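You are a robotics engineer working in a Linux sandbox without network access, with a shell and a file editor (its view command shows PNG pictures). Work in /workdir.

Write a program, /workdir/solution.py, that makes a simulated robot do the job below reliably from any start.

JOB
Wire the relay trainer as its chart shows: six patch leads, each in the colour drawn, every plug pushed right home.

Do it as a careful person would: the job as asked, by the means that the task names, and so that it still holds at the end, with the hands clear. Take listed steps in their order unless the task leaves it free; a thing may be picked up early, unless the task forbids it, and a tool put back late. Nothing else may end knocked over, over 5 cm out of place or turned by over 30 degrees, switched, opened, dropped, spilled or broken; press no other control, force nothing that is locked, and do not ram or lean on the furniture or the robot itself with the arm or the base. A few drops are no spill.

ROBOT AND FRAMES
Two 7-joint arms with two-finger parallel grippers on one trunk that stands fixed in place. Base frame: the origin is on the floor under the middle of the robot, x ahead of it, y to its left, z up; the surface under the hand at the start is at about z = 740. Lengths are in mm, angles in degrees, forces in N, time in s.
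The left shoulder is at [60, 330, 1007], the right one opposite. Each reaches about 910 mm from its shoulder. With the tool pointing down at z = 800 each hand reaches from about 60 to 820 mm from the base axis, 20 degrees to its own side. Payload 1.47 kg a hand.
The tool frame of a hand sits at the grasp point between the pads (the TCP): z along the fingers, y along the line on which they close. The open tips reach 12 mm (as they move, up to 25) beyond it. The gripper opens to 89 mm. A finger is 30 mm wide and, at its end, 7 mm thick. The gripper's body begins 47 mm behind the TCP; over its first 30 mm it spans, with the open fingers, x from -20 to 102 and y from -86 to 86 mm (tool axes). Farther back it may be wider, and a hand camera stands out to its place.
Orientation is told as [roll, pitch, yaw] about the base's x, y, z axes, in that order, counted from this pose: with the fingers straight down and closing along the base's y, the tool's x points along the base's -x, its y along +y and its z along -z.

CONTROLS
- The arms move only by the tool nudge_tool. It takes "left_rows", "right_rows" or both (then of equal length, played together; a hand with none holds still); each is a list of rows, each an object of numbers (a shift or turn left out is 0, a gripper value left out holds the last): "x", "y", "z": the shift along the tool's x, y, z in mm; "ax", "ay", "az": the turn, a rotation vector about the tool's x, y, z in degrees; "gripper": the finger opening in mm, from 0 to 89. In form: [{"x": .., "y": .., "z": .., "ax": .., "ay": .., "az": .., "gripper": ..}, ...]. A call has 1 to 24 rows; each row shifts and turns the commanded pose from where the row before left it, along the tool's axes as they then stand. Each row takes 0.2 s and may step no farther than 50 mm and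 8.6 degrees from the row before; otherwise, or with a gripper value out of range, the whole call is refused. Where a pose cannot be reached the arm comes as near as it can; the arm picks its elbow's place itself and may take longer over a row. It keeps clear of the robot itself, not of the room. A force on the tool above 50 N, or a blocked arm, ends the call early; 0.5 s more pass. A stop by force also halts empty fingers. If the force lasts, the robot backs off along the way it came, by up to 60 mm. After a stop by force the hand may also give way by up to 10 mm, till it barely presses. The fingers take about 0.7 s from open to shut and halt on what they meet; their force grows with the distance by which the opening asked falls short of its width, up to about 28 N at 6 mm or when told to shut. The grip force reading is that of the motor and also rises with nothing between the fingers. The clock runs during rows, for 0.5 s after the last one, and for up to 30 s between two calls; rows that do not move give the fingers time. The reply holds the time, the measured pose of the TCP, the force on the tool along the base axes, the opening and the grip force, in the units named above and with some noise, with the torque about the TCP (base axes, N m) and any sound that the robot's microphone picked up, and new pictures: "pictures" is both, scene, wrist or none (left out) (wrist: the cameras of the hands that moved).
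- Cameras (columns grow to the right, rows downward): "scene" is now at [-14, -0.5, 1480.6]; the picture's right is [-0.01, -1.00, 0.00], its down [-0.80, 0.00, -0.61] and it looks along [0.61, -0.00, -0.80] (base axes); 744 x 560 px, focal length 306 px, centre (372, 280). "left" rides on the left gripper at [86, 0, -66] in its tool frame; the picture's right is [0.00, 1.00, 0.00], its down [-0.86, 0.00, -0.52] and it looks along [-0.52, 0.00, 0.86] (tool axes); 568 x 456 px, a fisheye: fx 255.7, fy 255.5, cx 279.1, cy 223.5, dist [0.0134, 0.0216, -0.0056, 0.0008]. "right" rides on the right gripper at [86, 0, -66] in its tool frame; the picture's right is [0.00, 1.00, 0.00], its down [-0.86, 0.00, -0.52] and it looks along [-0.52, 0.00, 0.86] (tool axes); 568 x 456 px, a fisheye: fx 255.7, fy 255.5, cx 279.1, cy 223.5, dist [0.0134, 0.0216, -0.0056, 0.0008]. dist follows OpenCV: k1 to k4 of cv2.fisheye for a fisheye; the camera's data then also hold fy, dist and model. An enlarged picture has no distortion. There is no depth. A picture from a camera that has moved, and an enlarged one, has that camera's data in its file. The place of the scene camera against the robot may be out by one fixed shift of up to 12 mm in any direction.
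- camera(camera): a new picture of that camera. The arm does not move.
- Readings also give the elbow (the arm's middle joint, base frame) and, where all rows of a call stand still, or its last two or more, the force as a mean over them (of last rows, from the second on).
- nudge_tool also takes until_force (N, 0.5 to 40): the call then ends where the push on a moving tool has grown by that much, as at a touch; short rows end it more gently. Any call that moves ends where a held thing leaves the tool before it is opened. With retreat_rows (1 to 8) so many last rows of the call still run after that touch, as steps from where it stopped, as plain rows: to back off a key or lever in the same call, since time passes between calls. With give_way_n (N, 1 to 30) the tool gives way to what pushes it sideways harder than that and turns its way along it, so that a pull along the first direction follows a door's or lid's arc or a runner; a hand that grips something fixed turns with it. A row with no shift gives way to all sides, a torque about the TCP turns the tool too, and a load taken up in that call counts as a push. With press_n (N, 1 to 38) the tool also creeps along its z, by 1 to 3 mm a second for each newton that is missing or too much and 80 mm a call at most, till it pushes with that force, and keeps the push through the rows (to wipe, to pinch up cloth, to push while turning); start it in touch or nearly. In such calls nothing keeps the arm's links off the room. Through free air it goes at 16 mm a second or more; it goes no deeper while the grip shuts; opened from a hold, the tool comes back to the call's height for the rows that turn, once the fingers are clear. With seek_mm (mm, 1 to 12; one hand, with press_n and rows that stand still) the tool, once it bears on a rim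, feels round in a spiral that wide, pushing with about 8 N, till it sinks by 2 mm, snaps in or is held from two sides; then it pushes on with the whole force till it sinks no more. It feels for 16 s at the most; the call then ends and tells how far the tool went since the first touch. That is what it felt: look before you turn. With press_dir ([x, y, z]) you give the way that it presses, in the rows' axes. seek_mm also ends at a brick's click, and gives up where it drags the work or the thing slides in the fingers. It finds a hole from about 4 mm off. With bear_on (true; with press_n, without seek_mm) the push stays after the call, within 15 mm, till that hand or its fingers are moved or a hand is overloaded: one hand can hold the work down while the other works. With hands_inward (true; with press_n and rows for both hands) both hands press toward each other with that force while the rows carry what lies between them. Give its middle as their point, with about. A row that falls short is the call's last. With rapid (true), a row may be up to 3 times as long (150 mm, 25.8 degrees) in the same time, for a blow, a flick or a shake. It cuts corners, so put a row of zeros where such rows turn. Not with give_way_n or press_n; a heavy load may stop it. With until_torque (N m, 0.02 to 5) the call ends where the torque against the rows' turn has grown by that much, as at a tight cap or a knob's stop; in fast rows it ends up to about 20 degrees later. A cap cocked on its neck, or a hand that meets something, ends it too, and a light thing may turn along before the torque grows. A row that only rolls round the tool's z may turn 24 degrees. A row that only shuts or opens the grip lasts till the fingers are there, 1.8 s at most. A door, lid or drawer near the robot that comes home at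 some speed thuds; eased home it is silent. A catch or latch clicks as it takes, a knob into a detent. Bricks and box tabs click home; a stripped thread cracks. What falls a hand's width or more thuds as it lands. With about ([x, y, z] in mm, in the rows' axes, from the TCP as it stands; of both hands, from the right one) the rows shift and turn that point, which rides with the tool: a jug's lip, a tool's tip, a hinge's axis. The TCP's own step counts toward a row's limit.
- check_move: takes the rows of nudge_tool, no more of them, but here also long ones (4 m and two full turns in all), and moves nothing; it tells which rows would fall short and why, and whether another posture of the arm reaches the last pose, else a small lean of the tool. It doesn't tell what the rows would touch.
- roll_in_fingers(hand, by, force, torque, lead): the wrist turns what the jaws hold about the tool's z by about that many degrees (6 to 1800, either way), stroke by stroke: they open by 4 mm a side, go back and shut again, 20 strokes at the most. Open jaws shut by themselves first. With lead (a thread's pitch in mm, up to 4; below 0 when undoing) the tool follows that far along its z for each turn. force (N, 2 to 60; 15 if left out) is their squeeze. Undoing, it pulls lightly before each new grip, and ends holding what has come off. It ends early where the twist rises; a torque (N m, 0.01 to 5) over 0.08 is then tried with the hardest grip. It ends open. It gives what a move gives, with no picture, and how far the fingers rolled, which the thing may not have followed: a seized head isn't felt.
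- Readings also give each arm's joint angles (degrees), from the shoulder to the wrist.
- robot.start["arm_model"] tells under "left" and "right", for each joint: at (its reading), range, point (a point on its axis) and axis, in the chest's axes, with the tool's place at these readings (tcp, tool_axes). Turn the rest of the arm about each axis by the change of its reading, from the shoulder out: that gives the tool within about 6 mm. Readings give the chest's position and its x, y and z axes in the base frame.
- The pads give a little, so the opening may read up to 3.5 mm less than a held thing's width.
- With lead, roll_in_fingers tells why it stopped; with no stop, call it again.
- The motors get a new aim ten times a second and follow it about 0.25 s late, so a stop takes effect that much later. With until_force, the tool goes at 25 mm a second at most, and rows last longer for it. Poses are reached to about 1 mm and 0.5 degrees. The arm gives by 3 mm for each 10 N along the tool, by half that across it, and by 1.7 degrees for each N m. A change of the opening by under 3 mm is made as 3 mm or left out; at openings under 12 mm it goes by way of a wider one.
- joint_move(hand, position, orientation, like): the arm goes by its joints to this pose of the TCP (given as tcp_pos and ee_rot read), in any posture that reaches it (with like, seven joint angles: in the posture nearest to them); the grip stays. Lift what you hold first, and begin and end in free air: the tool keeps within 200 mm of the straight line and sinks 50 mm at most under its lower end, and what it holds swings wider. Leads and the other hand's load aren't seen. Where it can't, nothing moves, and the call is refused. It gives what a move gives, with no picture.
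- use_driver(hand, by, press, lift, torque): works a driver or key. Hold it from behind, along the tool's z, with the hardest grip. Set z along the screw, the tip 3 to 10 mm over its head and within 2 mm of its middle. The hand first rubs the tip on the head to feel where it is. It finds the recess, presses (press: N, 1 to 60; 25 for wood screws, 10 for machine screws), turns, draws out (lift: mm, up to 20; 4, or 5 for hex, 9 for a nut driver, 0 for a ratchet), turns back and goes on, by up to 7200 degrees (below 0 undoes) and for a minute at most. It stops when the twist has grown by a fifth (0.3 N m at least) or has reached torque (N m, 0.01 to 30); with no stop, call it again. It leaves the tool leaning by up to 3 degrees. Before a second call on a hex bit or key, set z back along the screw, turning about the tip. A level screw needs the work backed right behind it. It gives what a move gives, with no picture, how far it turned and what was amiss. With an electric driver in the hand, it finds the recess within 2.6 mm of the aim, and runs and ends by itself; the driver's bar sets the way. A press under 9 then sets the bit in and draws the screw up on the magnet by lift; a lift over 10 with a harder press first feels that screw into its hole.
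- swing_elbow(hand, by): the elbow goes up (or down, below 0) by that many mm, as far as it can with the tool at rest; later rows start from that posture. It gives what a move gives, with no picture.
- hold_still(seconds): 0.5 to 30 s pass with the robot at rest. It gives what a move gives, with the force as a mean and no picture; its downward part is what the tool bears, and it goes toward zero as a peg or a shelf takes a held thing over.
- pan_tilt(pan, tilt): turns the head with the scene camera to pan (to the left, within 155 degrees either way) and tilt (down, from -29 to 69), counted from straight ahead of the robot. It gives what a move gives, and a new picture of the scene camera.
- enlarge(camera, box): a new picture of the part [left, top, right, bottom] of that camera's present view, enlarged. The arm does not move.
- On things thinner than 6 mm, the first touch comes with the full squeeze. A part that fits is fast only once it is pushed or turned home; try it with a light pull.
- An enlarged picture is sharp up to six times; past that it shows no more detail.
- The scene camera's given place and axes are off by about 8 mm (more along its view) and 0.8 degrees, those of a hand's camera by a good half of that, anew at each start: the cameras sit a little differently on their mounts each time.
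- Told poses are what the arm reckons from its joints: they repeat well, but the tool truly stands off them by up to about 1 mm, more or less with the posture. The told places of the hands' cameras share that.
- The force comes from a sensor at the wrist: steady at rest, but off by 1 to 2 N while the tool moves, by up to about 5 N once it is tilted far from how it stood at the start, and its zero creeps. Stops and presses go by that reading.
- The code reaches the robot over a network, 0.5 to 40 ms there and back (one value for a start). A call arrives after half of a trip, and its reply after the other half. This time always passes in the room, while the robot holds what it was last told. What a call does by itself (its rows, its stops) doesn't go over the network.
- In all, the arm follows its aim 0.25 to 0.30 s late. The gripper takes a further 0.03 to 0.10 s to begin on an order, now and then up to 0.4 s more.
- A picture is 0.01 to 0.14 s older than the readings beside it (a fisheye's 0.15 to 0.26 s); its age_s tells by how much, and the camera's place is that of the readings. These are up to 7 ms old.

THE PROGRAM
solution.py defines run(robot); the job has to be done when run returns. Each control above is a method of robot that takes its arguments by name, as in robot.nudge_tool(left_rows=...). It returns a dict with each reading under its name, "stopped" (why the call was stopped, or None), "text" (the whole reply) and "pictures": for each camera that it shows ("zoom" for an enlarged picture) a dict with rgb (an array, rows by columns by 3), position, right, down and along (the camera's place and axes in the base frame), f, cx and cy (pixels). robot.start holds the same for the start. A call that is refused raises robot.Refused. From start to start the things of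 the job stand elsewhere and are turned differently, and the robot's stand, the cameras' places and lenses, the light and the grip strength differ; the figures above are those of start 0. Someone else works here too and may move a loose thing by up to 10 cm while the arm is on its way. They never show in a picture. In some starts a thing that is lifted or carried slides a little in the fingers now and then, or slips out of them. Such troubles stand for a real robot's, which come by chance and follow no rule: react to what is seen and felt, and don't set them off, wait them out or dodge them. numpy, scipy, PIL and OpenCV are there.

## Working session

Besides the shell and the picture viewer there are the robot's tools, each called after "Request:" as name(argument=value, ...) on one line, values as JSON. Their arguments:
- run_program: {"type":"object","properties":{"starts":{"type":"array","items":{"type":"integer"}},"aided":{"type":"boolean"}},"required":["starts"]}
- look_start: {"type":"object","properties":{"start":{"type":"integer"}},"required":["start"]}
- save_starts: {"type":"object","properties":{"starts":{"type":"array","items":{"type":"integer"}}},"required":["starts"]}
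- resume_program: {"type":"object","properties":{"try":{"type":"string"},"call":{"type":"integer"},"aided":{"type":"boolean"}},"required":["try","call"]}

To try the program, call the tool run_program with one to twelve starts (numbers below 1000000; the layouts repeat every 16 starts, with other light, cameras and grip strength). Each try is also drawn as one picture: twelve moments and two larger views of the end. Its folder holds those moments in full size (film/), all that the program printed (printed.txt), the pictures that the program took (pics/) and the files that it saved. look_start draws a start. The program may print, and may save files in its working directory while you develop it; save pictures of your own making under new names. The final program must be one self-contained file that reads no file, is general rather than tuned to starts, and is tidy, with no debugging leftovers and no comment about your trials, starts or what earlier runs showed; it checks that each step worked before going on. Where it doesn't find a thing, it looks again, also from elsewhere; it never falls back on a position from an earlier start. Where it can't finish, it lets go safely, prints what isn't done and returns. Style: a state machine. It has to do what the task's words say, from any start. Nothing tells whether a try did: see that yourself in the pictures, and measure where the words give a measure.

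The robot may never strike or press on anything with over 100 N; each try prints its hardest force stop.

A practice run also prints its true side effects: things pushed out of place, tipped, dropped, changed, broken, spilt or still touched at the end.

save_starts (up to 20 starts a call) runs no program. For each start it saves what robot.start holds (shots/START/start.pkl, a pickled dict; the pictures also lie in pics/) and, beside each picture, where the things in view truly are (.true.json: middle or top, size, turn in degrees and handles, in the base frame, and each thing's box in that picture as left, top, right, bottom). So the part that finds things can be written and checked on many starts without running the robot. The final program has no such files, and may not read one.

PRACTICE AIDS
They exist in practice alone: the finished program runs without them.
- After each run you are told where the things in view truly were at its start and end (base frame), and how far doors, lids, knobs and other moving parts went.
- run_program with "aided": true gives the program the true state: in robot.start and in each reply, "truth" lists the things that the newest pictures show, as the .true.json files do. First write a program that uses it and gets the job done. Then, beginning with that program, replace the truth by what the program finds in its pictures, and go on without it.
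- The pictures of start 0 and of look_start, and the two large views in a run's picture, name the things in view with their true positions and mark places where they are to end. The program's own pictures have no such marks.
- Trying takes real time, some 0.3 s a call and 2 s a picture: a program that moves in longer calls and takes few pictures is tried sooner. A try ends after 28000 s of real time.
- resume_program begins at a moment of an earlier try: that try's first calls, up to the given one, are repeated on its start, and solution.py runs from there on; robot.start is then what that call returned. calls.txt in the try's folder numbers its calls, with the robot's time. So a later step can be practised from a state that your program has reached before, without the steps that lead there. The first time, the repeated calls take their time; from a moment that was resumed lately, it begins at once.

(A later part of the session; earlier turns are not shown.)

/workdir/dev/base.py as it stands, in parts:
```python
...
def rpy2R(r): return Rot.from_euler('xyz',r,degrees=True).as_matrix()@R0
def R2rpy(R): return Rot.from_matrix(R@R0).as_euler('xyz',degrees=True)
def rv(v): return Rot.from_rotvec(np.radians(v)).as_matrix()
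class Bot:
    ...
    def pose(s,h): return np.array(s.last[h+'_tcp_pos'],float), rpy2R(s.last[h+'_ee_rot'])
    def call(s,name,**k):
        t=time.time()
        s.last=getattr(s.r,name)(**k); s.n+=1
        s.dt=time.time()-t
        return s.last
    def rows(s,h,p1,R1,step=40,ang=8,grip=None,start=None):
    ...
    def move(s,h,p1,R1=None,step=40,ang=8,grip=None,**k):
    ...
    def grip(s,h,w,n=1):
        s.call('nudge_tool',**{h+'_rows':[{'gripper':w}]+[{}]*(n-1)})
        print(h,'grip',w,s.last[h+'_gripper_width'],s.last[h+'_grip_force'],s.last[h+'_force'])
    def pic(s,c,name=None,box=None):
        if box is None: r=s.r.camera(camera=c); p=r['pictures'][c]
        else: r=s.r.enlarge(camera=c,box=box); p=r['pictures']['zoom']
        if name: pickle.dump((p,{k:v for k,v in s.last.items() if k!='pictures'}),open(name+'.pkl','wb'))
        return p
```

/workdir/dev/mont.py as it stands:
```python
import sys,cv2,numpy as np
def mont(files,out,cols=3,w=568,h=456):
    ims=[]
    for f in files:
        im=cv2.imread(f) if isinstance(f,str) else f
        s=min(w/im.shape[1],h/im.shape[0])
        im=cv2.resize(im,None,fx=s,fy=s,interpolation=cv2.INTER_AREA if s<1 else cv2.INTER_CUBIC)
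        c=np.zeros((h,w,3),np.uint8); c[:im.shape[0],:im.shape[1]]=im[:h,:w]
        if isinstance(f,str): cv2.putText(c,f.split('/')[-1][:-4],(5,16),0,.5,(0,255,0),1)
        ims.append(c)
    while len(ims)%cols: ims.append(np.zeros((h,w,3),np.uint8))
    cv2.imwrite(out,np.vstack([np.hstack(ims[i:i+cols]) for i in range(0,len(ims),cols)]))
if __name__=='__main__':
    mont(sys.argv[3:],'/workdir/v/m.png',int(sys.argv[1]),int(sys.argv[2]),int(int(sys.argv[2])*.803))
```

View /workdir/v/m.png

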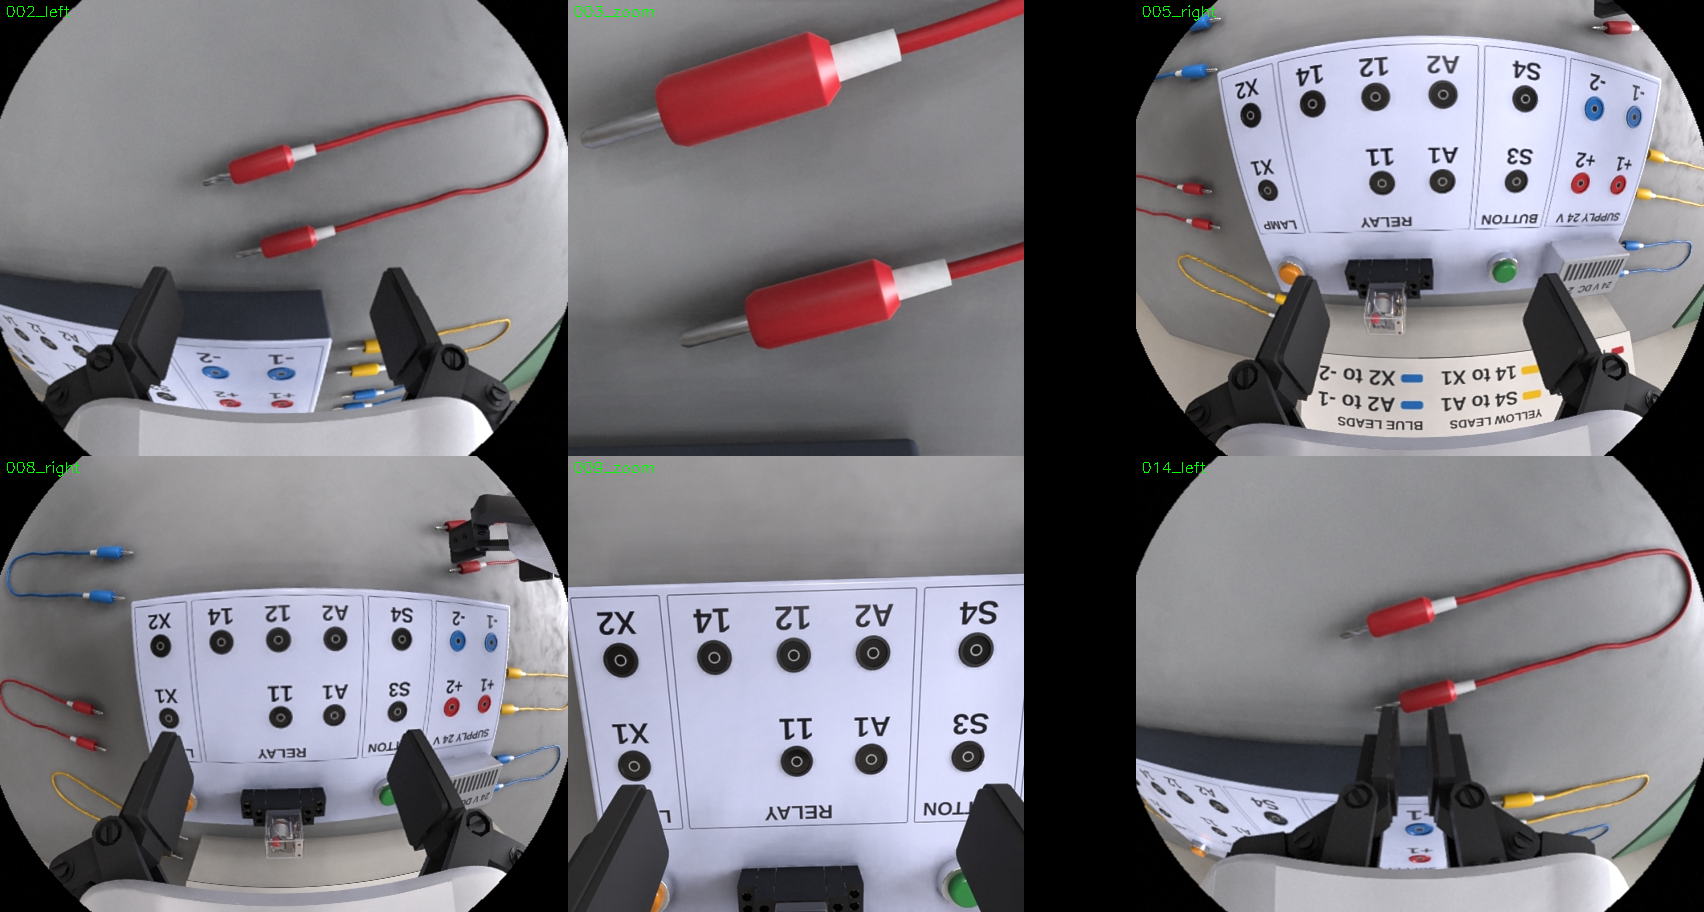

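```bash
cd /workdir; cat > dev/cam.py <<'EOF'
import numpy as np, cv2, pickle
class Cam:
    def __init__(s,p):
        s.p=np.array(p['position'],float)
        A=np.array([p['right'],p['down'],p['along']],float).T
        u,_,v=np.linalg.svd(A); s.R=u@v
        s.f=np.array([p['f'],p.get('fy',p['f'])]); s.c=np.array([p['cx'],p['cy']])
        s.k=np.array(p['dist']) if p.get('model')=='fisheye' else None
        s.rgb=p.get('rgb')
    def proj(s,P):
        q=(np.asarray(P,float)-s.p)@s.R
        if s.k is None: return q[...,:2]/q[...,2:]*s.f+s.c
        r=np.hypot(q[...,0],q[...,1])+1e-9; t=np.arctan2(r,q[...,2]); t2=t*t
        d=t*(1+t2*(s.k[0]+t2*(s.k[1]+t2*(s.k[2]+t2*s.k[3]))))
        return q[...,:2]*(d/r)[...,None]*s.f+s.c
    def ray(s,uv):
        m=(np.asarray(uv,float)-s.c)/s.f
        if s.k is None: q=np.concatenate([m,np.ones(m.shape[:-1]+(1,))],-1)
        else:
            d=np.hypot(m[...,0],m[...,1])+1e-9; t=d.copy()
            for _ in range(12):
                t2=t*t; t=d/(1+t2*(s.k[0]+t2*(s.k[1]+t2*(s.k[2]+t2*s.k[3]))))
            q=np.concatenate([m*(np.sin(t)/d)[...,None],np.cos(t)[...,None]],-1)
        q=q/np.linalg.norm(q,axis=-1,keepdims=True)
        return q@s.R.T
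    def hit(s,uv,z):
        d=s.ray(uv); return s.p+d*((z-s.p[2])/d[...,2])[...,None]
def tri(cams,uvs):
    A=np.zeros((3,3));b=np.zeros(3)
    for c,uv in zip(cams,uvs):
        d=c.ray(uv); M=np.eye(3)-np.outer(d,d); A+=M; b+=M@c.p
    return np.linalg.solve(A,b)
def load(f): 
    p,l=pickle.load(open(f,'rb')); return Cam(p),l
EOF
cat > dev/t1.py <<'EOF'
from cam import *
np.set_printoptions(precision=1,suppress=True)
d='/workdir/runs/002_start0/'
a,_=load(d+'r1.pkl');b,_=load(d+'r2.pkl');z,_=load(d+'l1z.pkl');l,_=load(d+'l1.pkl');l2,_=load(d+'l2.pkl')
A={'X2':(1250,115),'14':(1312,103),'12':(1375,97),'A2':(1443,94),'S4':(1525,98),'-2':(1594,108),'-1':(1633,117),'X1':(1267,190),'11':(1382,182),'A1':(1442,181),'S3':(1516,181),'+2':(1580,183),'+1':(1618,185)}
B={'X2':(160,645),'14':(221,642),'12':(278,639),'A2':(335,638),'S4':(401,639),'-2':(457,641),'-1':(491,642),'X1':(169,718),'11':(280,717),'A1':(334,715),'S3':(397,711),'+2':(451,707),'+1':(484,704)}
print(a.p,b.p)
for k in A:
    ua=np.array(A[k])-[1136,0];ub=np.array(B[k])-[0,456]
    print(k,tri([a,b],[ua,ub]))
print(tri([a,l],[np.array(A['-1'])-[1136,0],(281,373)]),tri([a,l],[np.array(A['+1'])-[1136,0],(282,403)]),tri([a,l],[np.array(A['-2'])-[1136,0],(215,372)]))
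s=568/456
for uv in [(581,141),(660,118),(822,68),(836,63),(898,43)]: print(z.hit((np.array(uv)-[568,0])*s,746.5))
for uv in [(1388,706),(1438,706)]:
    r=l2.ray(np.array(uv)-[1136,456]); print(l2.p+r*((465-l2.p[0])/r[0]))
EOF
cd dev; python3 t1.py; cd ../runs/002_start0/pics;  python3 /workdir/dev/mont.py 2 900 003_zoom.png 015_right.png
```

```text
[553.4   0.1 967.5] [554.2 -25.9 989.3]
X2 [ 565.  -122.4  794.3]
14 [563.6 -70.  794.8]
12 [562.5 -26.1 793.8]
A2 [561.   18.4 792. ]
S4 [559.4  74.9 794. ]
-2 [557.3 115.2 818.5]
-1 [555.2  86.  883.9]
X1 [ 625.9 -118.3  798.2]
11 [627.1 -24.8 786.8]
A1 [625.6  20.9 787.8]
S3 [626.9  84.1 779.2]
+2 [635.7 172.4 750.3]
+1 [646.5 265.3 715.6]
[554.  175.  792.3] [615.1 176.5 792.8] [554.3 131.4 792.8]
[440.5 131.4 746.5]
[436.  146.6 746.5]
[426.8 176.  746.5]
[426.  178.5 746.5]
[422.5 189.1 746.5]
[465.  157.6 771.1]
[465.  181.  771.1]
```

```bash
cd /workdir; cat > dev/kin.py <<'EOF'
import numpy as np, pickle
from scipy.spatial.transform import Rotation as Rot
def rod(a,t):
    K=np.array([[0,-a[2],a[1]],[a[2],0,-a[0]],[-a[1],a[0],0]])
    return np.eye(3)+np.sin(t)*K+(1-np.cos(t))*K@K
class Arm:
    def __init__(s,start,h):
        m=start['arm_model'][h]; c=np.array(start['chest position']); A=np.array(start['chest axes']).T
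        s.q0=np.array(m['at']); s.rng=np.array(m['range'])
        s.pt=np.array(m['point'])@A.T+c; s.ax=np.array(m['axis'])@A.T; s.ax/=np.linalg.norm(s.ax,axis=1)[:,None]
        s.tcp=A@np.array(m['tcp'])+c; u,_,v=np.linalg.svd(A@np.array(m['tool_axes']).T); s.R=u@v
    def fk(s,q):
        R=np.eye(3);t=np.zeros(3);P=[];X=[]
        for i in range(7):
            P.append(R@s.pt[i]+t);X.append(R@s.ax[i])
            r=rod(s.ax[i],np.radians(q[i]-s.q0[i])); t=t+R@(s.pt[i]-r@s.pt[i]); R=R@r
        return R@s.tcp+t,R@s.R,np.array(P),np.array(X)
    def ik(s,p,R,q,n=60,mar=3):
        q=np.array(q,float)
        for it in range(n):
            pp,RR,P,X=s.fk(q)
            e=np.r_[(p-pp)/250,Rot.from_matrix(R@RR.T).as_rotvec()]
            if np.linalg.norm(e)<1e-3: break
            J=np.vstack([np.cross(X,pp-P).T/250,X.T])
            dq=J.T@np.linalg.solve(J@J.T+np.eye(6)*2e-3,e)
            dq*=min(1,.3/np.abs(dq).max())
            q=np.clip(q+np.degrees(dq),s.rng[:,0]+mar,s.rng[:,1]-mar)
        return q,np.linalg.norm(e)*250
EOF
cat > dev/t2.py <<'EOF'
from kin import *
from base import rv,rpy2R
np.set_printoptions(precision=0,suppress=True,linewidth=150)
st=pickle.load(open('/workdir/shots/0/start.pkl','rb'))
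L=Arm(st,'left');Rr=Arm(st,'right')
print(L.fk([68.8, 18.4, -47.8, 131.7, 22.3, 38.2, -175.5])[0], Rr.fk([-53.4, 89.0, 95.7, 125.3, -86.2, 94.4, -175.3])[0])
# type B grasp: tool x toward the cord, lean over the cord
def graspR(pin_az,lean,roll=0):
    u=np.array([np.cos(np.radians(pin_az)),np.sin(np.radians(pin_az)),0]); z=np.array([0,0,-1.]); x=-u; y=np.cross(z,x)
    R=np.c_[x,y,z]@rv([0,-lean,0])
    return rv(u*roll)@R
def insR(az,lean):
    # tool heads toward az, plug down
    w=np.array([np.cos(np.radians(az)),np.sin(np.radians(az)),0]); x=np.array([0,0,1.]); y=np.cross(w,x)
    return np.c_[x,y,w]@rv([0,-lean,0])
for pos in [(480,170),(650,260),(770,280),(826,171),(827,400),(874,169)]:
  for roll in (0,10,-10,-20):
    R=graspR(-90,25,roll); p=np.array([*pos,746])-R[:,2]*18
    q,e=L.ik(p,R,[20,30,-10,100,0,60,100]); print(pos,roll,q,round(e,1),R[:,2]*100)
for pos in [(555,175),(555,0),(620,-120),(690,-260),(690,-100)]:
  for az in (0,-30):
    R=insR(az,25); p=np.array([*pos,815])-R[:,2]*18
    q,e=L.ik(p,R,[40,20,-10,120,0,-20,0]); print(pos,az,q,round(e,1),L.fk(q)[2][3],L.fk(q)[2][5])
for s in range(16):
    st=pickle.load(open(f'/workdir/shots/{s}/start.pkl','rb')); print(s,st['left_tcp_pos'],st['left_ee_rot'],st['left_joint angles'],st['right_tcp_pos'],st['right_joint angles'],st['head pan, tilt'],st['chest position'],st['pictures']['scene']['f'],st['pictures']['left']['f'],st['pictures']['right']['f'])
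EOF
cd dev; python3 t2.py
```

```text
[480. 170. 800.] [ 479. -163.  800.]
(480, 170) 0 [  4.  18.   9. 135.  47.  30.  61.] 0.0 [  0. -42. -91.]
(480, 170) 10 [ -1.  16.  18. 141.  65.  18.  42.] 0.0 [ 16. -42. -89.]
(480, 170) -10 [  6.  22.   5. 128.  38.  42.  71.] 0.0 [-16. -42. -89.]
(480, 170) -20 [  6.  27.   2. 118.  33.  55.  79.] 0.2 [-31. -42. -85.]
(650, 260) 0 [-5. 40.  4. 97. 31. 48. 67.] 0.0 [  0. -42. -91.]
(650, 260) 10 [ -9.  36.  10. 107.  37.  34.  56.] 0.2 [ 16. -42. -89.]
(650, 260) -10 [-3. 47.  1. 83. 27. 63. 74.] 0.0 [-16. -42. -89.]
(650, 260) -20 [-2. 57. -1. 66. 25. 80. 82.] 0.0 [-31. -42. -85.]
(770, 280) 0 [-5. 69.  2. 44. 24. 70. 77.] 0.1 [  0. -42. -91.]
(770, 280) 10 [-7. 58.  6. 68. 28. 50. 67.] 0.1 [ 16. -42. -89.]
(770, 280) -10 [-10.  77.  20.  31.   4.  82.  88.] 27.5 [-16. -42. -89.]
(770, 280) -20 [-10.  77.  19.  31.   4.  90.  92.] 63.8 [-31. -42. -85.]
(826, 171) 0 [-1. 78. 21. 31.  4. 68. 92.] 38.5 [  0. -42. -91.]
(826, 171) 10 [ 1. 84. 20. 23.  5. 63. 87.] 2.5 [ 16. -42. -89.]
(826, 171) -10 [-2. 78. 20. 31.  4. 76. 96.] 73.4 [-16. -42. -89.]
(826, 171) -20 [ -2.  78.  20.  31.   4.  83. 100.] 108.8 [-31. -42. -85.]
(827, 400) 0 [-19.  75.  21.  36.   3.  72.  77.] 53.3 [  0. -42. -91.]
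(827, 400) 10 [-16.  86.  23.  16.   3.  74.  72.] 22.5 [ 16. -42. -89.]
(827, 400) -10 [-17.  77.  17.  31.   4.  82.  81.] 90.4 [-16. -42. -89.]
(827, 400) -20 [-17.  76.  15.  31.   4.  89.  85.] 125.8 [-31. -42. -85.]
(874, 169) 0 [-1. 78. 20. 31.  4. 66. 92.] 79.7 [  0. -42. -91.]
(874, 169) 10 [-1. 80. 21. 31.  4. 57. 87.] 46.8 [ 16. -42. -89.]
(874, 169) -10 [-2. 78. 19. 31.  4. 74. 96.] 114.0 [-16. -42. -89.]
(874, 169) -20 [ -2.  77.  19.  31.   4.  81. 100.] 149.1 [-31. -42. -85.]
(555, 175) 0 [ 54.  40. -21. 149.  30. -63.  16.] 0.0 [ 206.  158. 1201.] [284. 196. 861.]
(555, 175) -30 [ 13.  38.  -9. 148. -25. -73.   2.] 0.0 [ 277.  286. 1205.] [321. 314. 858.]
(555, 0) 0 [ 82.  50. -26. 121.  68. -42.  -4.] 0.0 [ 120.   80. 1157.] [283.  -5. 858.]
(555, 0) -30 [ 44.  41.  -8. 137.   6. -62.   5.] 0.0 [ 231.  176. 1196.] [323. 142. 858.]
(620, -120) 0 [ 72.  71. -23.  64. 111. -40. -57.] 0.2 [ 171.   58. 1057.] [ 362. -183.  889.]
(620, -120) -30 [ 54.  51. -12. 109.  16. -43.   4.] 0.0 [ 222.  125. 1150.] [387.  21. 858.]
(690, -260) 0 [ 63.  98. -87.  22.  28.  42.  75.] 0.7 [237.  94. 962.] [ 441. -186.  909.]
(690, -260) -30 [ 65.  79. -33.  59.  37. -12.   5.] 0.0 [ 213.   75. 1020.] [ 458. -118.  858.]
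(690, -100) 0 [ 92.  97. -75.  86.  71.  11.  26.] 0.1 [100.  39. 960.] [421. -67. 865.]
(690, -100) -30 [ 43.  56.  -8.  99.   7. -38.   4.] 0.0 [ 264.  151. 1130.] [457.  41. 858.]
0 [374.8, 271.5, 1065.7] [0.0, 0.0, 0.0] [65.3, -42.8, -37.5, 127.9, -24.4, 88.6, -143.4] [447.0, -117.1, 1031.9] [41.1, -7.3, -11.5, 114.1, -1.5, 73.1, -150.0] [-0.3, 52.7] [0.0, -0.1, 1006.8] 306.0 255.7 255.7
1 [440.5, 143.3, 1015.7] [-0.1, -0.2, -0.1] [40.1, -10.8, -12.9, 120.1, -2.5, 70.2, -151.8] [436.0, -155.0, 1008.5] [83.2, -20.2, -51.4, 122.1, -16.6, 71.5, -141.0] [-8.4, 51.5] [-0.1, -0.2, 1007.1] 374.0 255.7 255.7
2 [426.4, 180.7, 1025.5] [0.0, 0.0, 0.0] [39.0, -16.6, -14.8, 123.7, -4.4, 72.4, -153.9] [351.0, -605.0, 1055.9] [-52.8, -15.5, 8.2, 118.2, 2.2, 77.2, 134.7] [-3.7, 45.5] [-0.1, 0.0, 1006.9] 355.1 255.7 255.7
3 [396.8, 236.8, 1083.8] [0.0, 0.1, 0.0] [35.7, -26.0, -15.6, 121.6, -6.8, 83.7, -157.7] [443.9, -130.9, 1016.5] [53.9, -9.6, -24.7, 118.1, -4.2, 70.6, -149.1] [0.5, 51.9] [-0.0, -0.1, 1006.9] 342.0 255.7 255.7
4 [428.3, 174.8, 1040.2] [0.0, 0.0, 0.0] [39.4, -16.0, -14.5, 120.9, -4.1, 74.7, -153.5] [415.2, -204.8, 1066.5] [80.0, -32.2, -46.1, 119.5, -22.7, 84.5, -139.0] [-5.4, 53.5] [0.1, -0.0, 1006.9] 369.3 255.7 255.7
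5 [370.5, 127.6, 1099.8] [0.0, 0.1, 0.0] [53.4, -21.5, -16.2, 115.5, -5.8, 85.3, -141.2] [326.0, -628.7, 1024.1] [-56.5, -15.1, 7.3, 123.1, 2.0, 72.0, 130.0] [-4.1, 49.1] [-0.0, 0.0, 1007.1] 325.3 255.7 255.7
6 [437.8, 149.4, 1020.1] [0.0, 0.0, 0.0] [39.9, -11.7, -13.2, 120.3, -2.8, 71.2, -152.1] [385.9, -256.2, 1069.1] [73.3, -42.6, -41.4, 125.1, -26.6, 89.5, -139.4] [-10.6, 50.4] [-0.1, 0.1, 1007.1] 293.9 255.7 255.7
7 [407.7, 219.1, 1030.7] [0.0, 0.0, 0.0] [37.5, -23.3, -16.7, 128.2, -6.8, 74.3, -156.0] [480.5, -629.3, 1037.3] [9.3, 10.6, -49.2, 96.5, 8.3, 76.6, 138.6] [1.7, 50.9] [0.0, 0.0, 1007.1] 288.5 255.7 255.7
8 [402.9, 227.4, 1106.5] [0.0, 0.0, 0.0] [60.7, -28.4, -32.5, 115.8, -14.8, 88.8, -148.3] [383.1, -82.1, 1105.9] [43.3, -13.5, -5.0, 108.2, -1.2, 85.2, -141.4] [1.6, 50.0] [-0.0, -0.1, 1007.1] 313.0 255.7 255.7
9 [370.2, 127.2, 1082.3] [0.0, 0.0, -0.1] [61.1, -23.0, -22.3, 118.7, -8.6, 82.8, -138.6] [424.7, -184.6, 1082.7] [82.5, -27.6, -47.3, 114.2, -19.9, 85.5, -139.7] [-1.1, 48.9] [0.0, -0.1, 1006.9] 332.7 255.7 255.7
10 [425.7, 181.1, 1018.6] [0.0, 0.0, 0.0] [38.9, -16.6, -14.9, 124.9, -4.4, 71.3, -154.0] [360.9, -151.9, 1104.1] [57.0, -26.3, -19.8, 117.9, -8.7, 87.2, -140.4] [-6.5, 52.8] [0.2, 0.0, 1007.0] 377.2 255.7 255.7
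11 [366.8, 135.3, 1076.2] [0.5, -0.3, -0.1] [61.5, -24.6, -22.7, 120.8, -9.9, 82.3, -138.1] [415.2, -205.2, 1080.5] [79.9, -31.7, -45.3, 117.1, -22.1, 86.6, -139.3] [-9.9, 49.0] [0.1, -0.0, 1006.9] 358.7 255.7 255.7
12 [400.7, 231.7, 1079.9] [0.0, -0.1, 0.0] [83.4, -41.4, -46.1, 120.0, -28.5, 91.2, -135.1] [388.0, -560.0, 1069.2] [-52.8, -15.9, 15.3, 116.0, 4.2, 79.4, 141.2] [0.6, 49.6] [0.0, 0.1, 1007.0] 312.8 255.7 255.7
13 [339.1, 616.3, 1008.5] [-0.1, 0.0, 0.0] [-30.5, -15.2, -13.8, 125.3, -3.8, 69.6, 137.6] [446.7, -121.8, 999.8] [41.2, -7.1, -12.2, 119.1, -1.7, 67.8, -150.3] [-3.4, 42.2] [0.0, -0.1, 1007.0] 365.4 255.7 255.7
14 [381.5, 87.6, 1063.1] [0.0, 0.0, 0.0] [49.6, -15.2, -11.0, 116.6, -2.9, 78.3, -140.4] [430.0, -272.2, 1023.0] [86.5, -47.1, -56.3, 124.9, -37.5, 86.8, -136.6] [-9.0, 37.8] [-0.2, -0.1, 1007.0] 295.5 255.7 255.7
15 [427.5, 177.4, 1000.7] [0.0, 0.0, 0.0] [38.7, -15.5, -14.7, 126.9, -4.2, 68.2, -153.9] [457.4, -659.3, 1078.0] [-26.4, 7.8, -14.5, 89.5, 2.0, 83.0, 139.0] [0.8, 49.6] [-0.1, -0.2, 1007.1] 289.3 255.7 255.7
```

```bash
cd /workdir; cat > dev/poses.py <<'EOF'
def graspR(pin_az,lean,roll=0):
    u=np.array([np.cos(np.radians(pin_az)),np.sin(np.radians(pin_az)),0]); z=np.array([0,0,-1.]); x=-u; y=np.cross(z,x)
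    R=np.c_[x,y,z]@rv([0,-lean,0])
    return rv(u*roll)@R
def insR(az,lean):
    w=np.array([np.cos(np.radians(az)),np.sin(np.radians(az)),0]); x=np.array([0,0,1.]); y=np.cross(w,x)
    return np.c_[x,y,w]@rv([0,-lean,0])
def jm(b,h,p,R,like):
    b.call('joint_move',hand=h,position=[float(v) for v in p],orientation=[float(v) for v in R2rpy(R)],like=like)
    pp,RR=b.pose(h)
    print('jm',h,(pp-p).round(1),b.last[h+'_joint angles'],b.last['time_s'],'rt %.1f'%b.dt,b.last['stopped'])
def touch(b,h,d,dist,f=3,step=2):
    p,R=b.pose(h)
    b.call('nudge_tool',**{h+'_rows':b.rows(h,p+np.array(d)*dist,R,step)},until_force=f)
    print('touch',b.last[h+'_tcp_pos'],b.last[h+'_force'],b.last[h+'_torque'],b.last['stopped'],b.last[h+'_gripper_width'])
EOF
cat > dev/e2.py <<'EOF'
def run(robot):
    b=Bot(robot)
    np.set_printoptions(precision=1,suppress=True)
    h='left'
    jm(b,h,np.array([380,60,850.]),graspR(-90,0),[20,18,9,135,20,40,70])
    for lean,roll,w in [(0,0,13),(0,0,28),(0,0,0),(25,0,13),(25,0,28),(15,0,13),(-25,0,13),(-45,0,13),(25,12,13),(25,12,28)]:
        R=graspR(-90,lean,roll)
        b.move(h,[380,60,785],R,grip=w)
        b.grip(h,w,2)
        print('>>',lean,roll,w)
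        touch(b,h,[0,0,-1],40,3,2)
        if lean==0 and w==13: print(b.last['text'])
        p,_=b.pose(h)
        b.move(h,p+[0,0,15])
    b.move(h,[380,60,800],graspR(-90,25),grip=13)
    jm(b,'right',np.array([330,-100,850.]),rpy2R([0,0,0]),[30,10,-13,134,4,34,-166])
    b.pic('scene','s1')
    c=b.last
    p=b.pic('scene')
    P=np.array([380,80,830.])-p['position']; u=p['cx']+p['f']*P@p['right']/(P@p['along']);v=p['cy']+p['f']*P@p['down']/(P@p['along'])
    b.pic('scene','s1z',[int(u-45),int(v-45),int(u+45),int(v+45)])
EOF
cat dev/base.py dev/poses.py dev/e2.py > solution.py
```

```text
(no output)
```

Request:
run_program(starts=[0])

```text
start 0: the program ran to its end; ended at 66 s after 46 calls; force stops 0; side effects: none; picture: runs/003_start0/film.png
truly, at the start (base frame, mm): red patch lead middle [422.0, 284.0, 743.0]; red plug middle [436.0, 162.0, 746.0], turned 57.0 degrees; red plug middle [482.0, 176.0, 746.0], turned 52.0 degrees; red patch lead middle [643.0, -383.0, 743.0]; red plug middle [640.0, -260.0, 746.0], turned 134.0 degrees; red plug middle [688.0, -268.0, 746.0], turned 12.0 degrees; yellow patch lead middle [629.0, 383.0, 743.0]; yellow plug middle [599.0, 263.0, 746.0], turned 140.0 degrees; yellow plug middle [647.0, 261.0, 746.0], turned 96.0 degrees; yellow patch lead middle [791.0, -301.0, 743.0]; yellow plug middle [811.0, -180.0, 746.0], turned 144.0 degrees; yellow plug middle [856.0, -197.0, 746.0], turned 7.0 degrees; blue patch lead middle [754.0, 401.0, 743.0]; blue plug middle [722.0, 282.0, 746.0], turned 25.0 degrees; blue plug middle [770.0, 279.0, 746.0], turned 111.0 degrees; blue patch lead middle [471.0, -330.0, 743.0]
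truly, at the end (base frame, mm): red patch lead middle [422.0, 284.0, 743.0]; red plug middle [436.0, 162.0, 746.0], turned 57.0 degrees; red plug middle [482.0, 176.0, 746.0], turned 52.0 degrees; red patch lead middle [643.0, -383.0, 743.0]; red plug middle [640.0, -260.0, 746.0], turned 134.0 degrees; red plug middle [688.0, -268.0, 746.0], turned 12.0 degrees; yellow patch lead middle [629.0, 383.0, 743.0]; yellow plug middle [599.0, 263.0, 746.0], turned 140.0 degrees; yellow plug middle [647.0, 261.0, 746.0], turned 96.0 degrees; yellow patch lead middle [791.0, -301.0, 743.0]; yellow plug middle [811.0, -180.0, 746.0], turned 144.0 degrees; yellow plug middle [856.0, -197.0, 746.0], turned 7.0 degrees; blue patch lead middle [754.0, 401.0, 743.0]; blue plug middle [722.0, 282.0, 746.0], turned 25.0 degrees; blue plug middle [770.0, 279.0, 746.0], turned 111.0 degrees; blue patch lead middle [471.0, -330.0, 743.0]
20.7, -7.8, 122.2, -16.6, 57.0, 149.1]
left grip 13 12.9 0.0 [-0.7, -0.2, -0.2]
>> -25 0 13
touch [380.1, 60.0, 769.3] [-0.6, 0.3, 0.1] [-0.01, -0.06, -0.03] stopped in row 10 (left hand): the force on the tool changed by as much as was asked; the commanded pose now lies on the row's line, as far along as the tool got 12.9
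left move [380.1  60.  784.3] err [ 0.2  0.2 -0.1] [-0.1  0.  -0.1] F [-0.5, 0.1, -0.7] w 12.9 None t 46.0 rt 0.4 q [55.3, 20.9, -7.8, 122.3, -16.6, 56.6, 149.1]
left move [380.  60. 785.] err [0.6 0.  0.5] [ 0.1  0.1 -0. ] F [-0.8, -0.1, -0.5] w 12.9 None t 47.2 rt 0.5 q [61.1, 34.7, -8.5, 105.3, -21.1, 79.0, 153.8]
left grip 13 12.9 0.0 [-0.9, -0.1, -0.5]
>> -45 0 13
touch [379.5, 59.8, 768.3] [-1.2, -0.1, 0.0] [0.04, -0.12, -0.11] stopped in row 11 (left hand): the force on the tool changed by as much as was asked; the commanded pose now lies on the row's line, as far along as the tool got 12.9
left move [379.5  59.8 783.3] err [-0.2  0.4  0.3] [0. 0. 0.] F [-0.9, 0.2, -0.6] w 12.9 None t 51.5 rt 0.4 q [64.6, 35.2, -12.5, 105.6, -19.1, 78.1, 152.3]
left move [380.  60. 785.] err [ 1.  -0.3 -0.3] [-0.2  0.   0. ] F [0.7, 0.4, 0.7] w 12.9 None t 54.1 rt 1.0 q [21.7, 8.1, 23.1, 146.8, 90.6, 7.0, 42.3]
left grip 13 12.9 0.0 [0.4, 0.6, 0.6]
>> 25 12 13
touch [381.3, 59.2, 770.9] [0.5, 0.5, 1.2] [0.0, 0.11, -0.04] stopped in row 9 (left hand): the force on the tool changed by as much as was asked; the commanded pose now lies on the row's line, as far along as the tool got 12.9
left move [381.3  59.2 785.9] err [-0.6  0.6 -0.2] [-0.  -0.   0.1] F [0.8, 0.3, 0.6] w 12.9 None t 58.2 rt 0.4 q [16.9, 8.0, 28.0, 147.2, 89.1, 6.4, 43.8]
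left move [380.  60. 785.] err [0.1 0.  0. ] [-0.1  0.2  0.1] F [0.7, 0.4, 0.4] w 28.1 None t 59.5 rt 0.5 q [17.0, 8.2, 28.1, 147.1, 89.7, 6.3, 43.1]
left grip 28 28.1 0.2 [0.6, 0.5, 0.4]
>> 25 12 28
touch [380.0, 60.1, 772.2] [0.7, 0.5, 1.3] [-0.03, 0.11, -0.05] stopped in row 8 (left hand): the force on the tool changed by as much as was asked; the commanded pose now lies on the row's line, as far along as the tool got 28.1
left move [380.   60.1 787.2] err [-0.4 -0.1 -0.6] [ 0.1 -0.  -0. ] F [0.8, 0.0, 0.7] w 28.1 None t 63.4 rt 0.4 q [16.8, 7.7, 28.2, 147.5, 88.4, 6.5, 44.5]
left move [380.  60. 800.] err [ 0.4 -0.3  0.9] [ 0.3 -0.5  0.1] F [0.1, 0.3, 0.2] w 12.9 None t 64.8 rt 0.6 q [14.9, 4.5, 22.2, 147.2, 54.9, 21.6, 76.4]
jm right [0.  0.  0.2] [28.9, -11.3, 11.7, 150.1, 3.4, 40.9, -142.1] 66.3 rt 0.6 None
```

```bash
cd /workdir; grep -E "^>>|^touch|^jm" runs/003_start0/printed.txt | cut -c1-90; sed -n 1,8p runs/003_start0/printed.txt | cut -c1-250; ls runs/003_start0/pics;  python3 dev/mont.py 2 700 runs/003_start0/pics/*[1-9]*_scene.png runs/003_start0/pics/*zoom.png
```

```text
jm left [ 0.1 -0.2 -0.7] [48.7, 0.5, -8.5, 137.7, 0.1, 41.5, 130.3] 6.1 rt 2.4 None
>> 0 0 13
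touch [379.9, 60.8, 765.3] [-0.2, 0.0, 0.7] [0.0, 0.02, 0.0] stopped in row 12 (left hand)
>> 0 0 28
touch [380.3, 59.6, 765.2] [-0.1, 0.3, 0.4] [-0.02, 0.05, 0.0] stopped in row 12 (left han
>> 0 0 0
touch [380.4, 59.4, 764.4] [-0.2, 0.1, 0.5] [-0.02, -0.01, 0.01] stopped in row 12 (left h
>> 25 0 13
touch [380.6, 59.3, 769.2] [0.3, 0.5, 1.0] [0.0, 0.05, -0.02] stopped in row 10 (left hand
>> 25 0 28
touch [380.7, 59.3, 769.2] [0.2, 0.2, 1.0] [0.01, 0.03, -0.02] stopped in row 10 (left han
>> 15 0 13
touch [380.1, 59.5, 768.2] [0.3, 0.5, 0.9] [-0.03, 0.04, -0.01] stopped in row 11 (left ha
>> -25 0 13
touch [380.1, 60.0, 769.3] [-0.6, 0.3, 0.1] [-0.01, -0.06, -0.03] stopped in row 10 (left 
>> -45 0 13
touch [379.5, 59.8, 768.3] [-1.2, -0.1, 0.0] [0.04, -0.12, -0.11] stopped in row 11 (left 
>> 25 12 13
touch [381.3, 59.2, 770.9] [0.5, 0.5, 1.2] [0.0, 0.11, -0.04] stopped in row 9 (left hand)
>> 25 12 28
touch [380.0, 60.1, 772.2] [0.7, 0.5, 1.3] [-0.03, 0.11, -0.05] stopped in row 8 (left han
jm right [0.  0.  0.2] [28.9, -11.3, 11.7, 150.1, 3.4, 40.9, -142.1] 66.3 rt 0.6 None
jm left [ 0.1 -0.2 -0.7] [48.7, 0.5, -8.5, 137.7, 0.1, 41.5, 130.3] 6.1 rt 2.4 None
left move [380.  60. 785.] err [-0.4  0.2  0.8] [ 0.3  0.3 -0.2] F [-0.1, 0.1, -0.1] w 12.5 None t 7.6 rt 0.7 q [48.0, 9.8, -7.7, 139.3, 2.5, 31.4, 128.1]
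left grip 13 12.5 0.1 [-0.1, 0.2, 0.0]
>> 0 0 13
touch [379.9, 60.8, 765.3] [-0.2, 0.0, 0.7] [0.0, 0.02, 0.0] stopped in row 12 (left hand): the force on the tool changed by as much as was asked; the commanded pose now lies on the row's line, as far along as the tool got 12.5
time_s: 11.5
left_tcp_pos: [379.9, 60.8, 765.3]
left_ee_rot: [-0.3, 0.2, -90.2]
000_left.json
000_left.png
000_right.json
000_right.png
000_scene.json
000_scene.png
055_scene.json
055_scene.png
056_scene.json
056_scene.png
057_zoom.json
057_zoom.png
```

View /workdir/v/m.png

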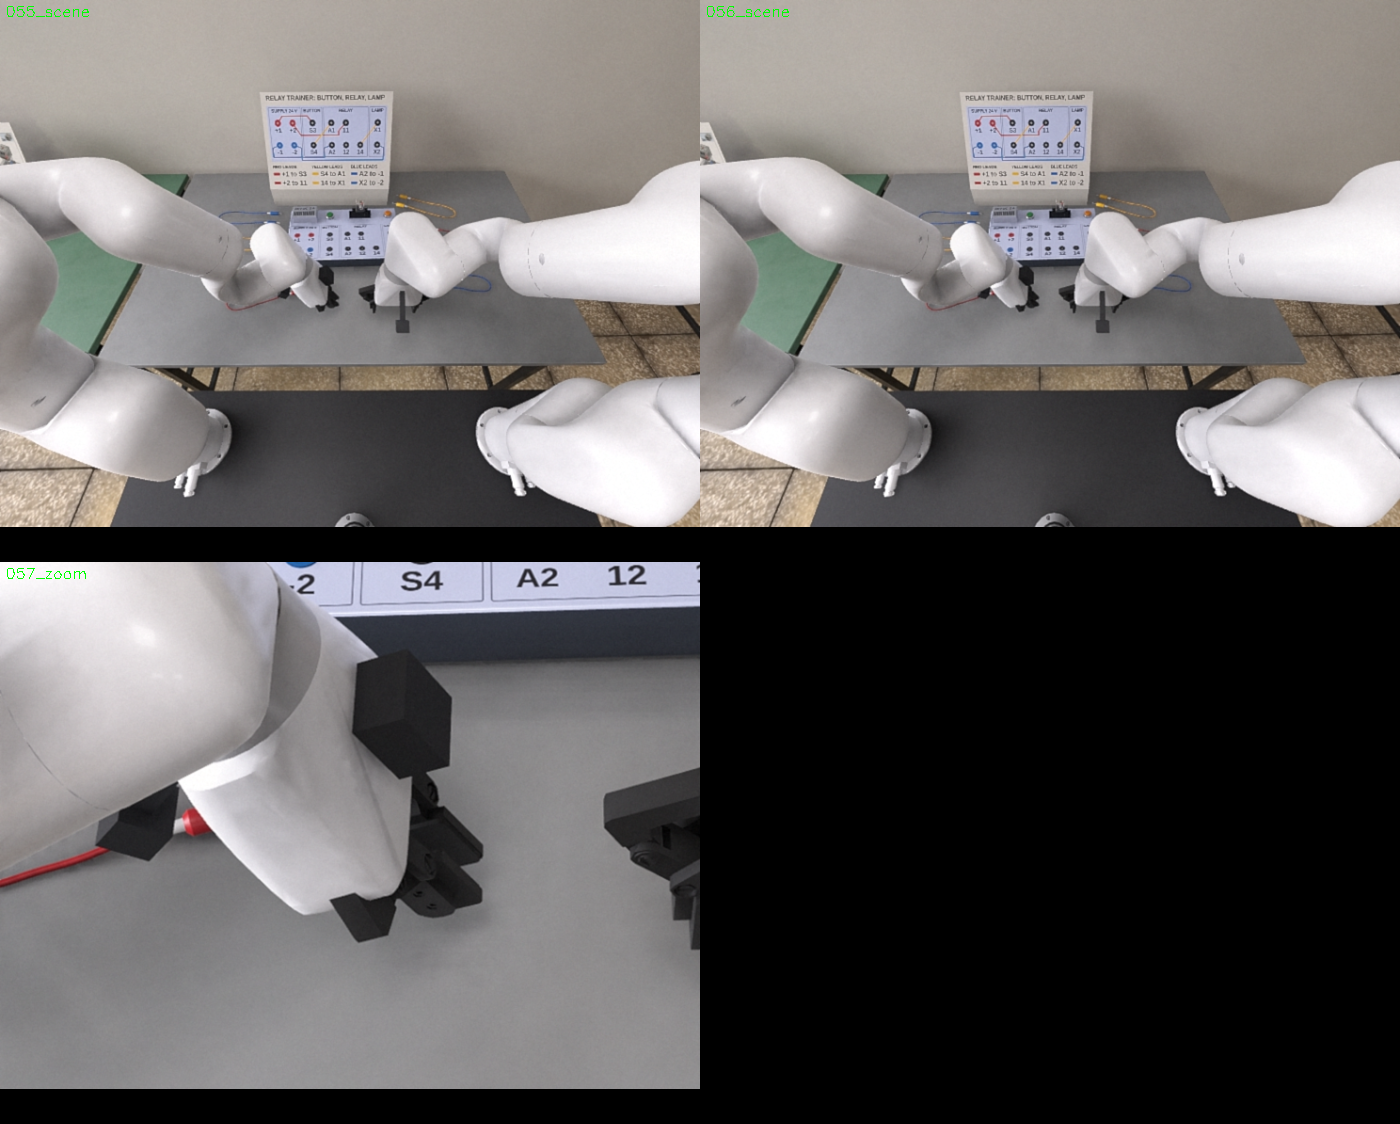

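```bash
cd /workdir; cat >> dev/poses.py <<'EOF'
CAMP=np.array([86.,0,-66]); CAMR=np.array([[0,1.,0],[-.8566,0,-.516],[-.516,0,.8566]]).T
def look_pose(eye,target,up=(0,0,1)):
    a=np.array(target,float)-eye; a/=np.linalg.norm(a)
    d=np.array(up,float); d=d-a*(d@a); d/=np.linalg.norm(d)
    C=np.c_[np.cross(d,a),d,a]; R=C@CAMR.T
    u,_,v=np.linalg.svd(R);R=u@v
    return np.array(eye)-R@CAMP,R
def zoom_at(b,h,P,half,name=None):
    p,R=b.pose(h); q=(np.array(P)-(p+R@CAMP))@(R@CAMR)
    r=np.hypot(q[0],q[1])+1e-9;t=np.arctan2(r,q[2]); u=279+255.7*t*q[0]/r;v=223.5+255.7*t*q[1]/r
    return b.pic(h,name,[int(u-half),int(v-half),int(u+half),int(v+half)])
EOF
cat > dev/e3.py <<'EOF'
def run(robot):
    b=Bot(robot)
    np.set_printoptions(precision=1,suppress=True)
    h='left'; lean=20
    az=-107; u=np.array([np.cos(np.radians(az)),np.sin(np.radians(az)),0])
    c=np.array([436,162,740.])
    R=graspR(az,lean)
    corner=c+u*(13.5-31)
    p=corner-R@[15,0,25]
    jm(b,h,p+[0,0,80],R,[20,18,9,135,20,40,70])
    b.move(h,p+[0,0,20],R,grip=28)
    b.pic('left','a')
    touch(b,h,[0,0,-1],30,3,2)
    b.move(h,b.pose(h)[0]+[0,0,.3])
    b.grip(h,0,3)
    b.pic('left','b')
    b.move(h,b.pose(h)[0]+[0,0,60])
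    b.pic('left','c')
    hp,hR=b.pose(h)
    tip=(c+u*29.5+[0,0,66.5]-hp)@hR
    print('tip',tip)
    S=np.array([619,178,792.])
    R=insR(-20,lean)
    b.move(h,S+[-80,0,60]-R@tip,R,step=30,ang=5)
    b.pic('scene')
    b.move(h,S+[0,0,8]-R@tip,R,step=20)
    b.pic('left','d')
    p,RR=look_pose(np.array([600,-10,880.]),S+[0,0,20])
    jm(b,'right',p,RR,[20,40,0,100,-60,50,100])
    b.pic('right','e')
    zoom_at(b,'right',S+[0,0,25],60,'f')
    b.pic('scene')
    print(b.last['text'])
EOF
cat dev/base.py dev/poses.py dev/e3.py > solution.py
```

```text
(no output)
```

Request:
run_program(starts=[0])

```text
start 0: the program ran to its end; ended at 27 s after 18 calls; force stops 0; side effects: patch red0 a is still touched; picture: runs/004_start0/film.png
truly, at the start (base frame, mm): red patch lead middle [422.0, 284.0, 743.0]; red plug middle [436.0, 162.0, 746.0], turned 57.0 degrees; red plug middle [482.0, 176.0, 746.0], turned 52.0 degrees; red patch lead middle [643.0, -383.0, 743.0]; red plug middle [640.0, -260.0, 746.0], turned 134.0 degrees; red plug middle [688.0, -268.0, 746.0], turned 12.0 degrees; yellow patch lead middle [629.0, 383.0, 743.0]; yellow plug middle [599.0, 263.0, 746.0], turned 140.0 degrees; yellow plug middle [647.0, 261.0, 746.0], turned 96.0 degrees; yellow patch lead middle [791.0, -301.0, 743.0]; yellow plug middle [811.0, -180.0, 746.0], turned 144.0 degrees; yellow plug middle [856.0, -197.0, 746.0], turned 7.0 degrees; blue patch lead middle [754.0, 401.0, 743.0]; blue plug middle [722.0, 282.0, 746.0], turned 25.0 degrees; blue plug middle [770.0, 279.0, 746.0], turned 111.0 degrees; blue patch lead middle [471.0, -330.0, 743.0]
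truly, at the end (base frame, mm): red patch lead middle [616.0, 227.0, 795.0]; red plug middle [620.0, 178.0, 830.0], turned 170.0 degrees; red plug middle [480.0, 166.0, 747.0], turned -45.0 degrees; red patch lead middle [643.0, -383.0, 743.0]; red plug middle [640.0, -260.0, 746.0], turned 134.0 degrees; red plug middle [688.0, -268.0, 746.0], turned 12.0 degrees; yellow patch lead middle [629.0, 383.0, 743.0]; yellow plug middle [599.0, 263.0, 746.0], turned 140.0 degrees; yellow plug middle [647.0, 261.0, 747.0], turned 109.0 degrees; yellow patch lead middle [791.0, -301.0, 743.0]; yellow plug middle [811.0, -180.0, 746.0], turned 144.0 degrees; yellow plug middle [856.0, -197.0, 746.0], turned 7.0 degrees; blue patch lead middle [754.0, 401.0, 743.0]; blue plug middle [722.0, 282.0, 746.0], turned 25.0 degrees; blue plug middle [770.0, 279.0, 746.0], turned 111.0 degrees; blue patch lead middle [471.0, -330.0, 743.0]
jm left [ 0.6  0.2 -0.1] [21.3, 1.0, -7.3, 138.1, 28.8, 45.9, 65.9] 4.8 rt 2.1 None
left move [439.5 173.4 788.6] err [-0.7 -0.   0.2] [-0.1 -0.2 -0. ] F [0.3, 0.1, 0.1] w 28.1 None t 6.3 rt 0.6 q [15.5, 9.4, 0.0, 139.6, 35.0, 36.6, 59.0]
touch [439.6, 173.4, 768.9] [0.2, 0.3, 0.6] [-0.01, 0.02, 0.0] stopped in row 12 (left hand): the force on the tool changed by as much as was asked; the commanded pose now lies on the row's line, as far along as the tool got 28.1
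left move [439.6 173.4 769.2] err [-0.2  0.  -0.3] [0. 0. 0.] F [0.3, 0.3, 0.4] w 28.1 None t 10.0 rt 1.0 q [15.3, 12.7, 0.7, 139.4, 37.5, 33.9, 56.4]
left grip 0 12.9 27.2 [1.3, -0.3, 2.8]
left move [440.1 173.3 829.8] err [-1.4  0.4 -0.9] [0.1 0.2 0. ] F [0.2, 0.2, 0.0] w 12.9 None t 12.5 rt 1.3 q [15.5, 3.3, -0.9, 139.2, 30.5, 42.4, 63.9]
tip [-31.3   0.8  35.2]
left move [518.2 186.4 893.5] err [ 0.2 -0.3 -0.2] [ 0.1  0.2 -0. ] F [0.9, 1.4, 1.4] w 12.9 None t 19.0 rt 1.6 q [96.0, -34.1, -87.3, 152.8, -175.5, 38.4, 141.0]
left move [598.2 186.4 841.5] err [-0.1 -0.4  0.4] [ 0.1  0.1 -0. ] F [0.9, 1.3, 1.7] w 12.9 None t 20.6 rt 2.6 q [108.6, -76.4, -106.0, 136.9, -175.0, 41.1, 98.8]
jm right [ 0.3 -0.   0.4] [-13.3, 55.2, 59.0, 92.6, -20.9, 30.4, 133.1] 26.9 rt 6.0 None
time_s: 26.9
left_tcp_pos: [598.3, 186.4, 842.2]
left_ee_rot: [-0.3, 69.9, 159.7]
left_force: [0.9, 1.1, 1.3]
left_torque: [0.0, 0.24, -0.19]
left_gripper_width: 12.9
left_grip_force: 27.6
left_joint angles: [108.6, -76.2, -106.0, 136.9, -175.0, 41.1, 98.9]
left_elbow: [200.1, 587.0, 1062.8]
right_tcp_pos: [611.2, 97.8, 883.5]
right_ee_rot: [-0.2, -39.3, 84.6]
right_force: [-0.2, 0.1, -0.5]
right_torque: [0.03, -0.02, -0.02]
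right_gripper_width: 88.9
right_grip_force: 0.0
right_joint angles: [-13.3, 55.2, 59.0, 92.6, -20.9, 30.4, 133.1]
right_elbow: [318.9, -345.1, 1152.1]
chest position: [0.0, -0.1, 1006.8]
chest axes: [[1.0, 0.0, 0.0], [0.0, 1.0, 0.0], [0.0, 0.0, 1.0]]
head pan, tilt: [-0.3, 52.7]
```

```bash
cd /workdir; cat > dev/last.sh <<'EOF'
#!/bin/bash
# usage: last.sh run cols width  -> montage of all non-initial pictures
d=$(ls -d /workdir/runs/$1*|head -1)
python3 /workdir/dev/mont.py ${2:-4} ${3:-450} $(ls $d/pics/*.png | grep -v /000_ | sed -n "${4:-1},${5:-20}p")
EOF
chmod +x dev/last.sh; dev/last.sh 004 3 568
```

```text
(no output)
```

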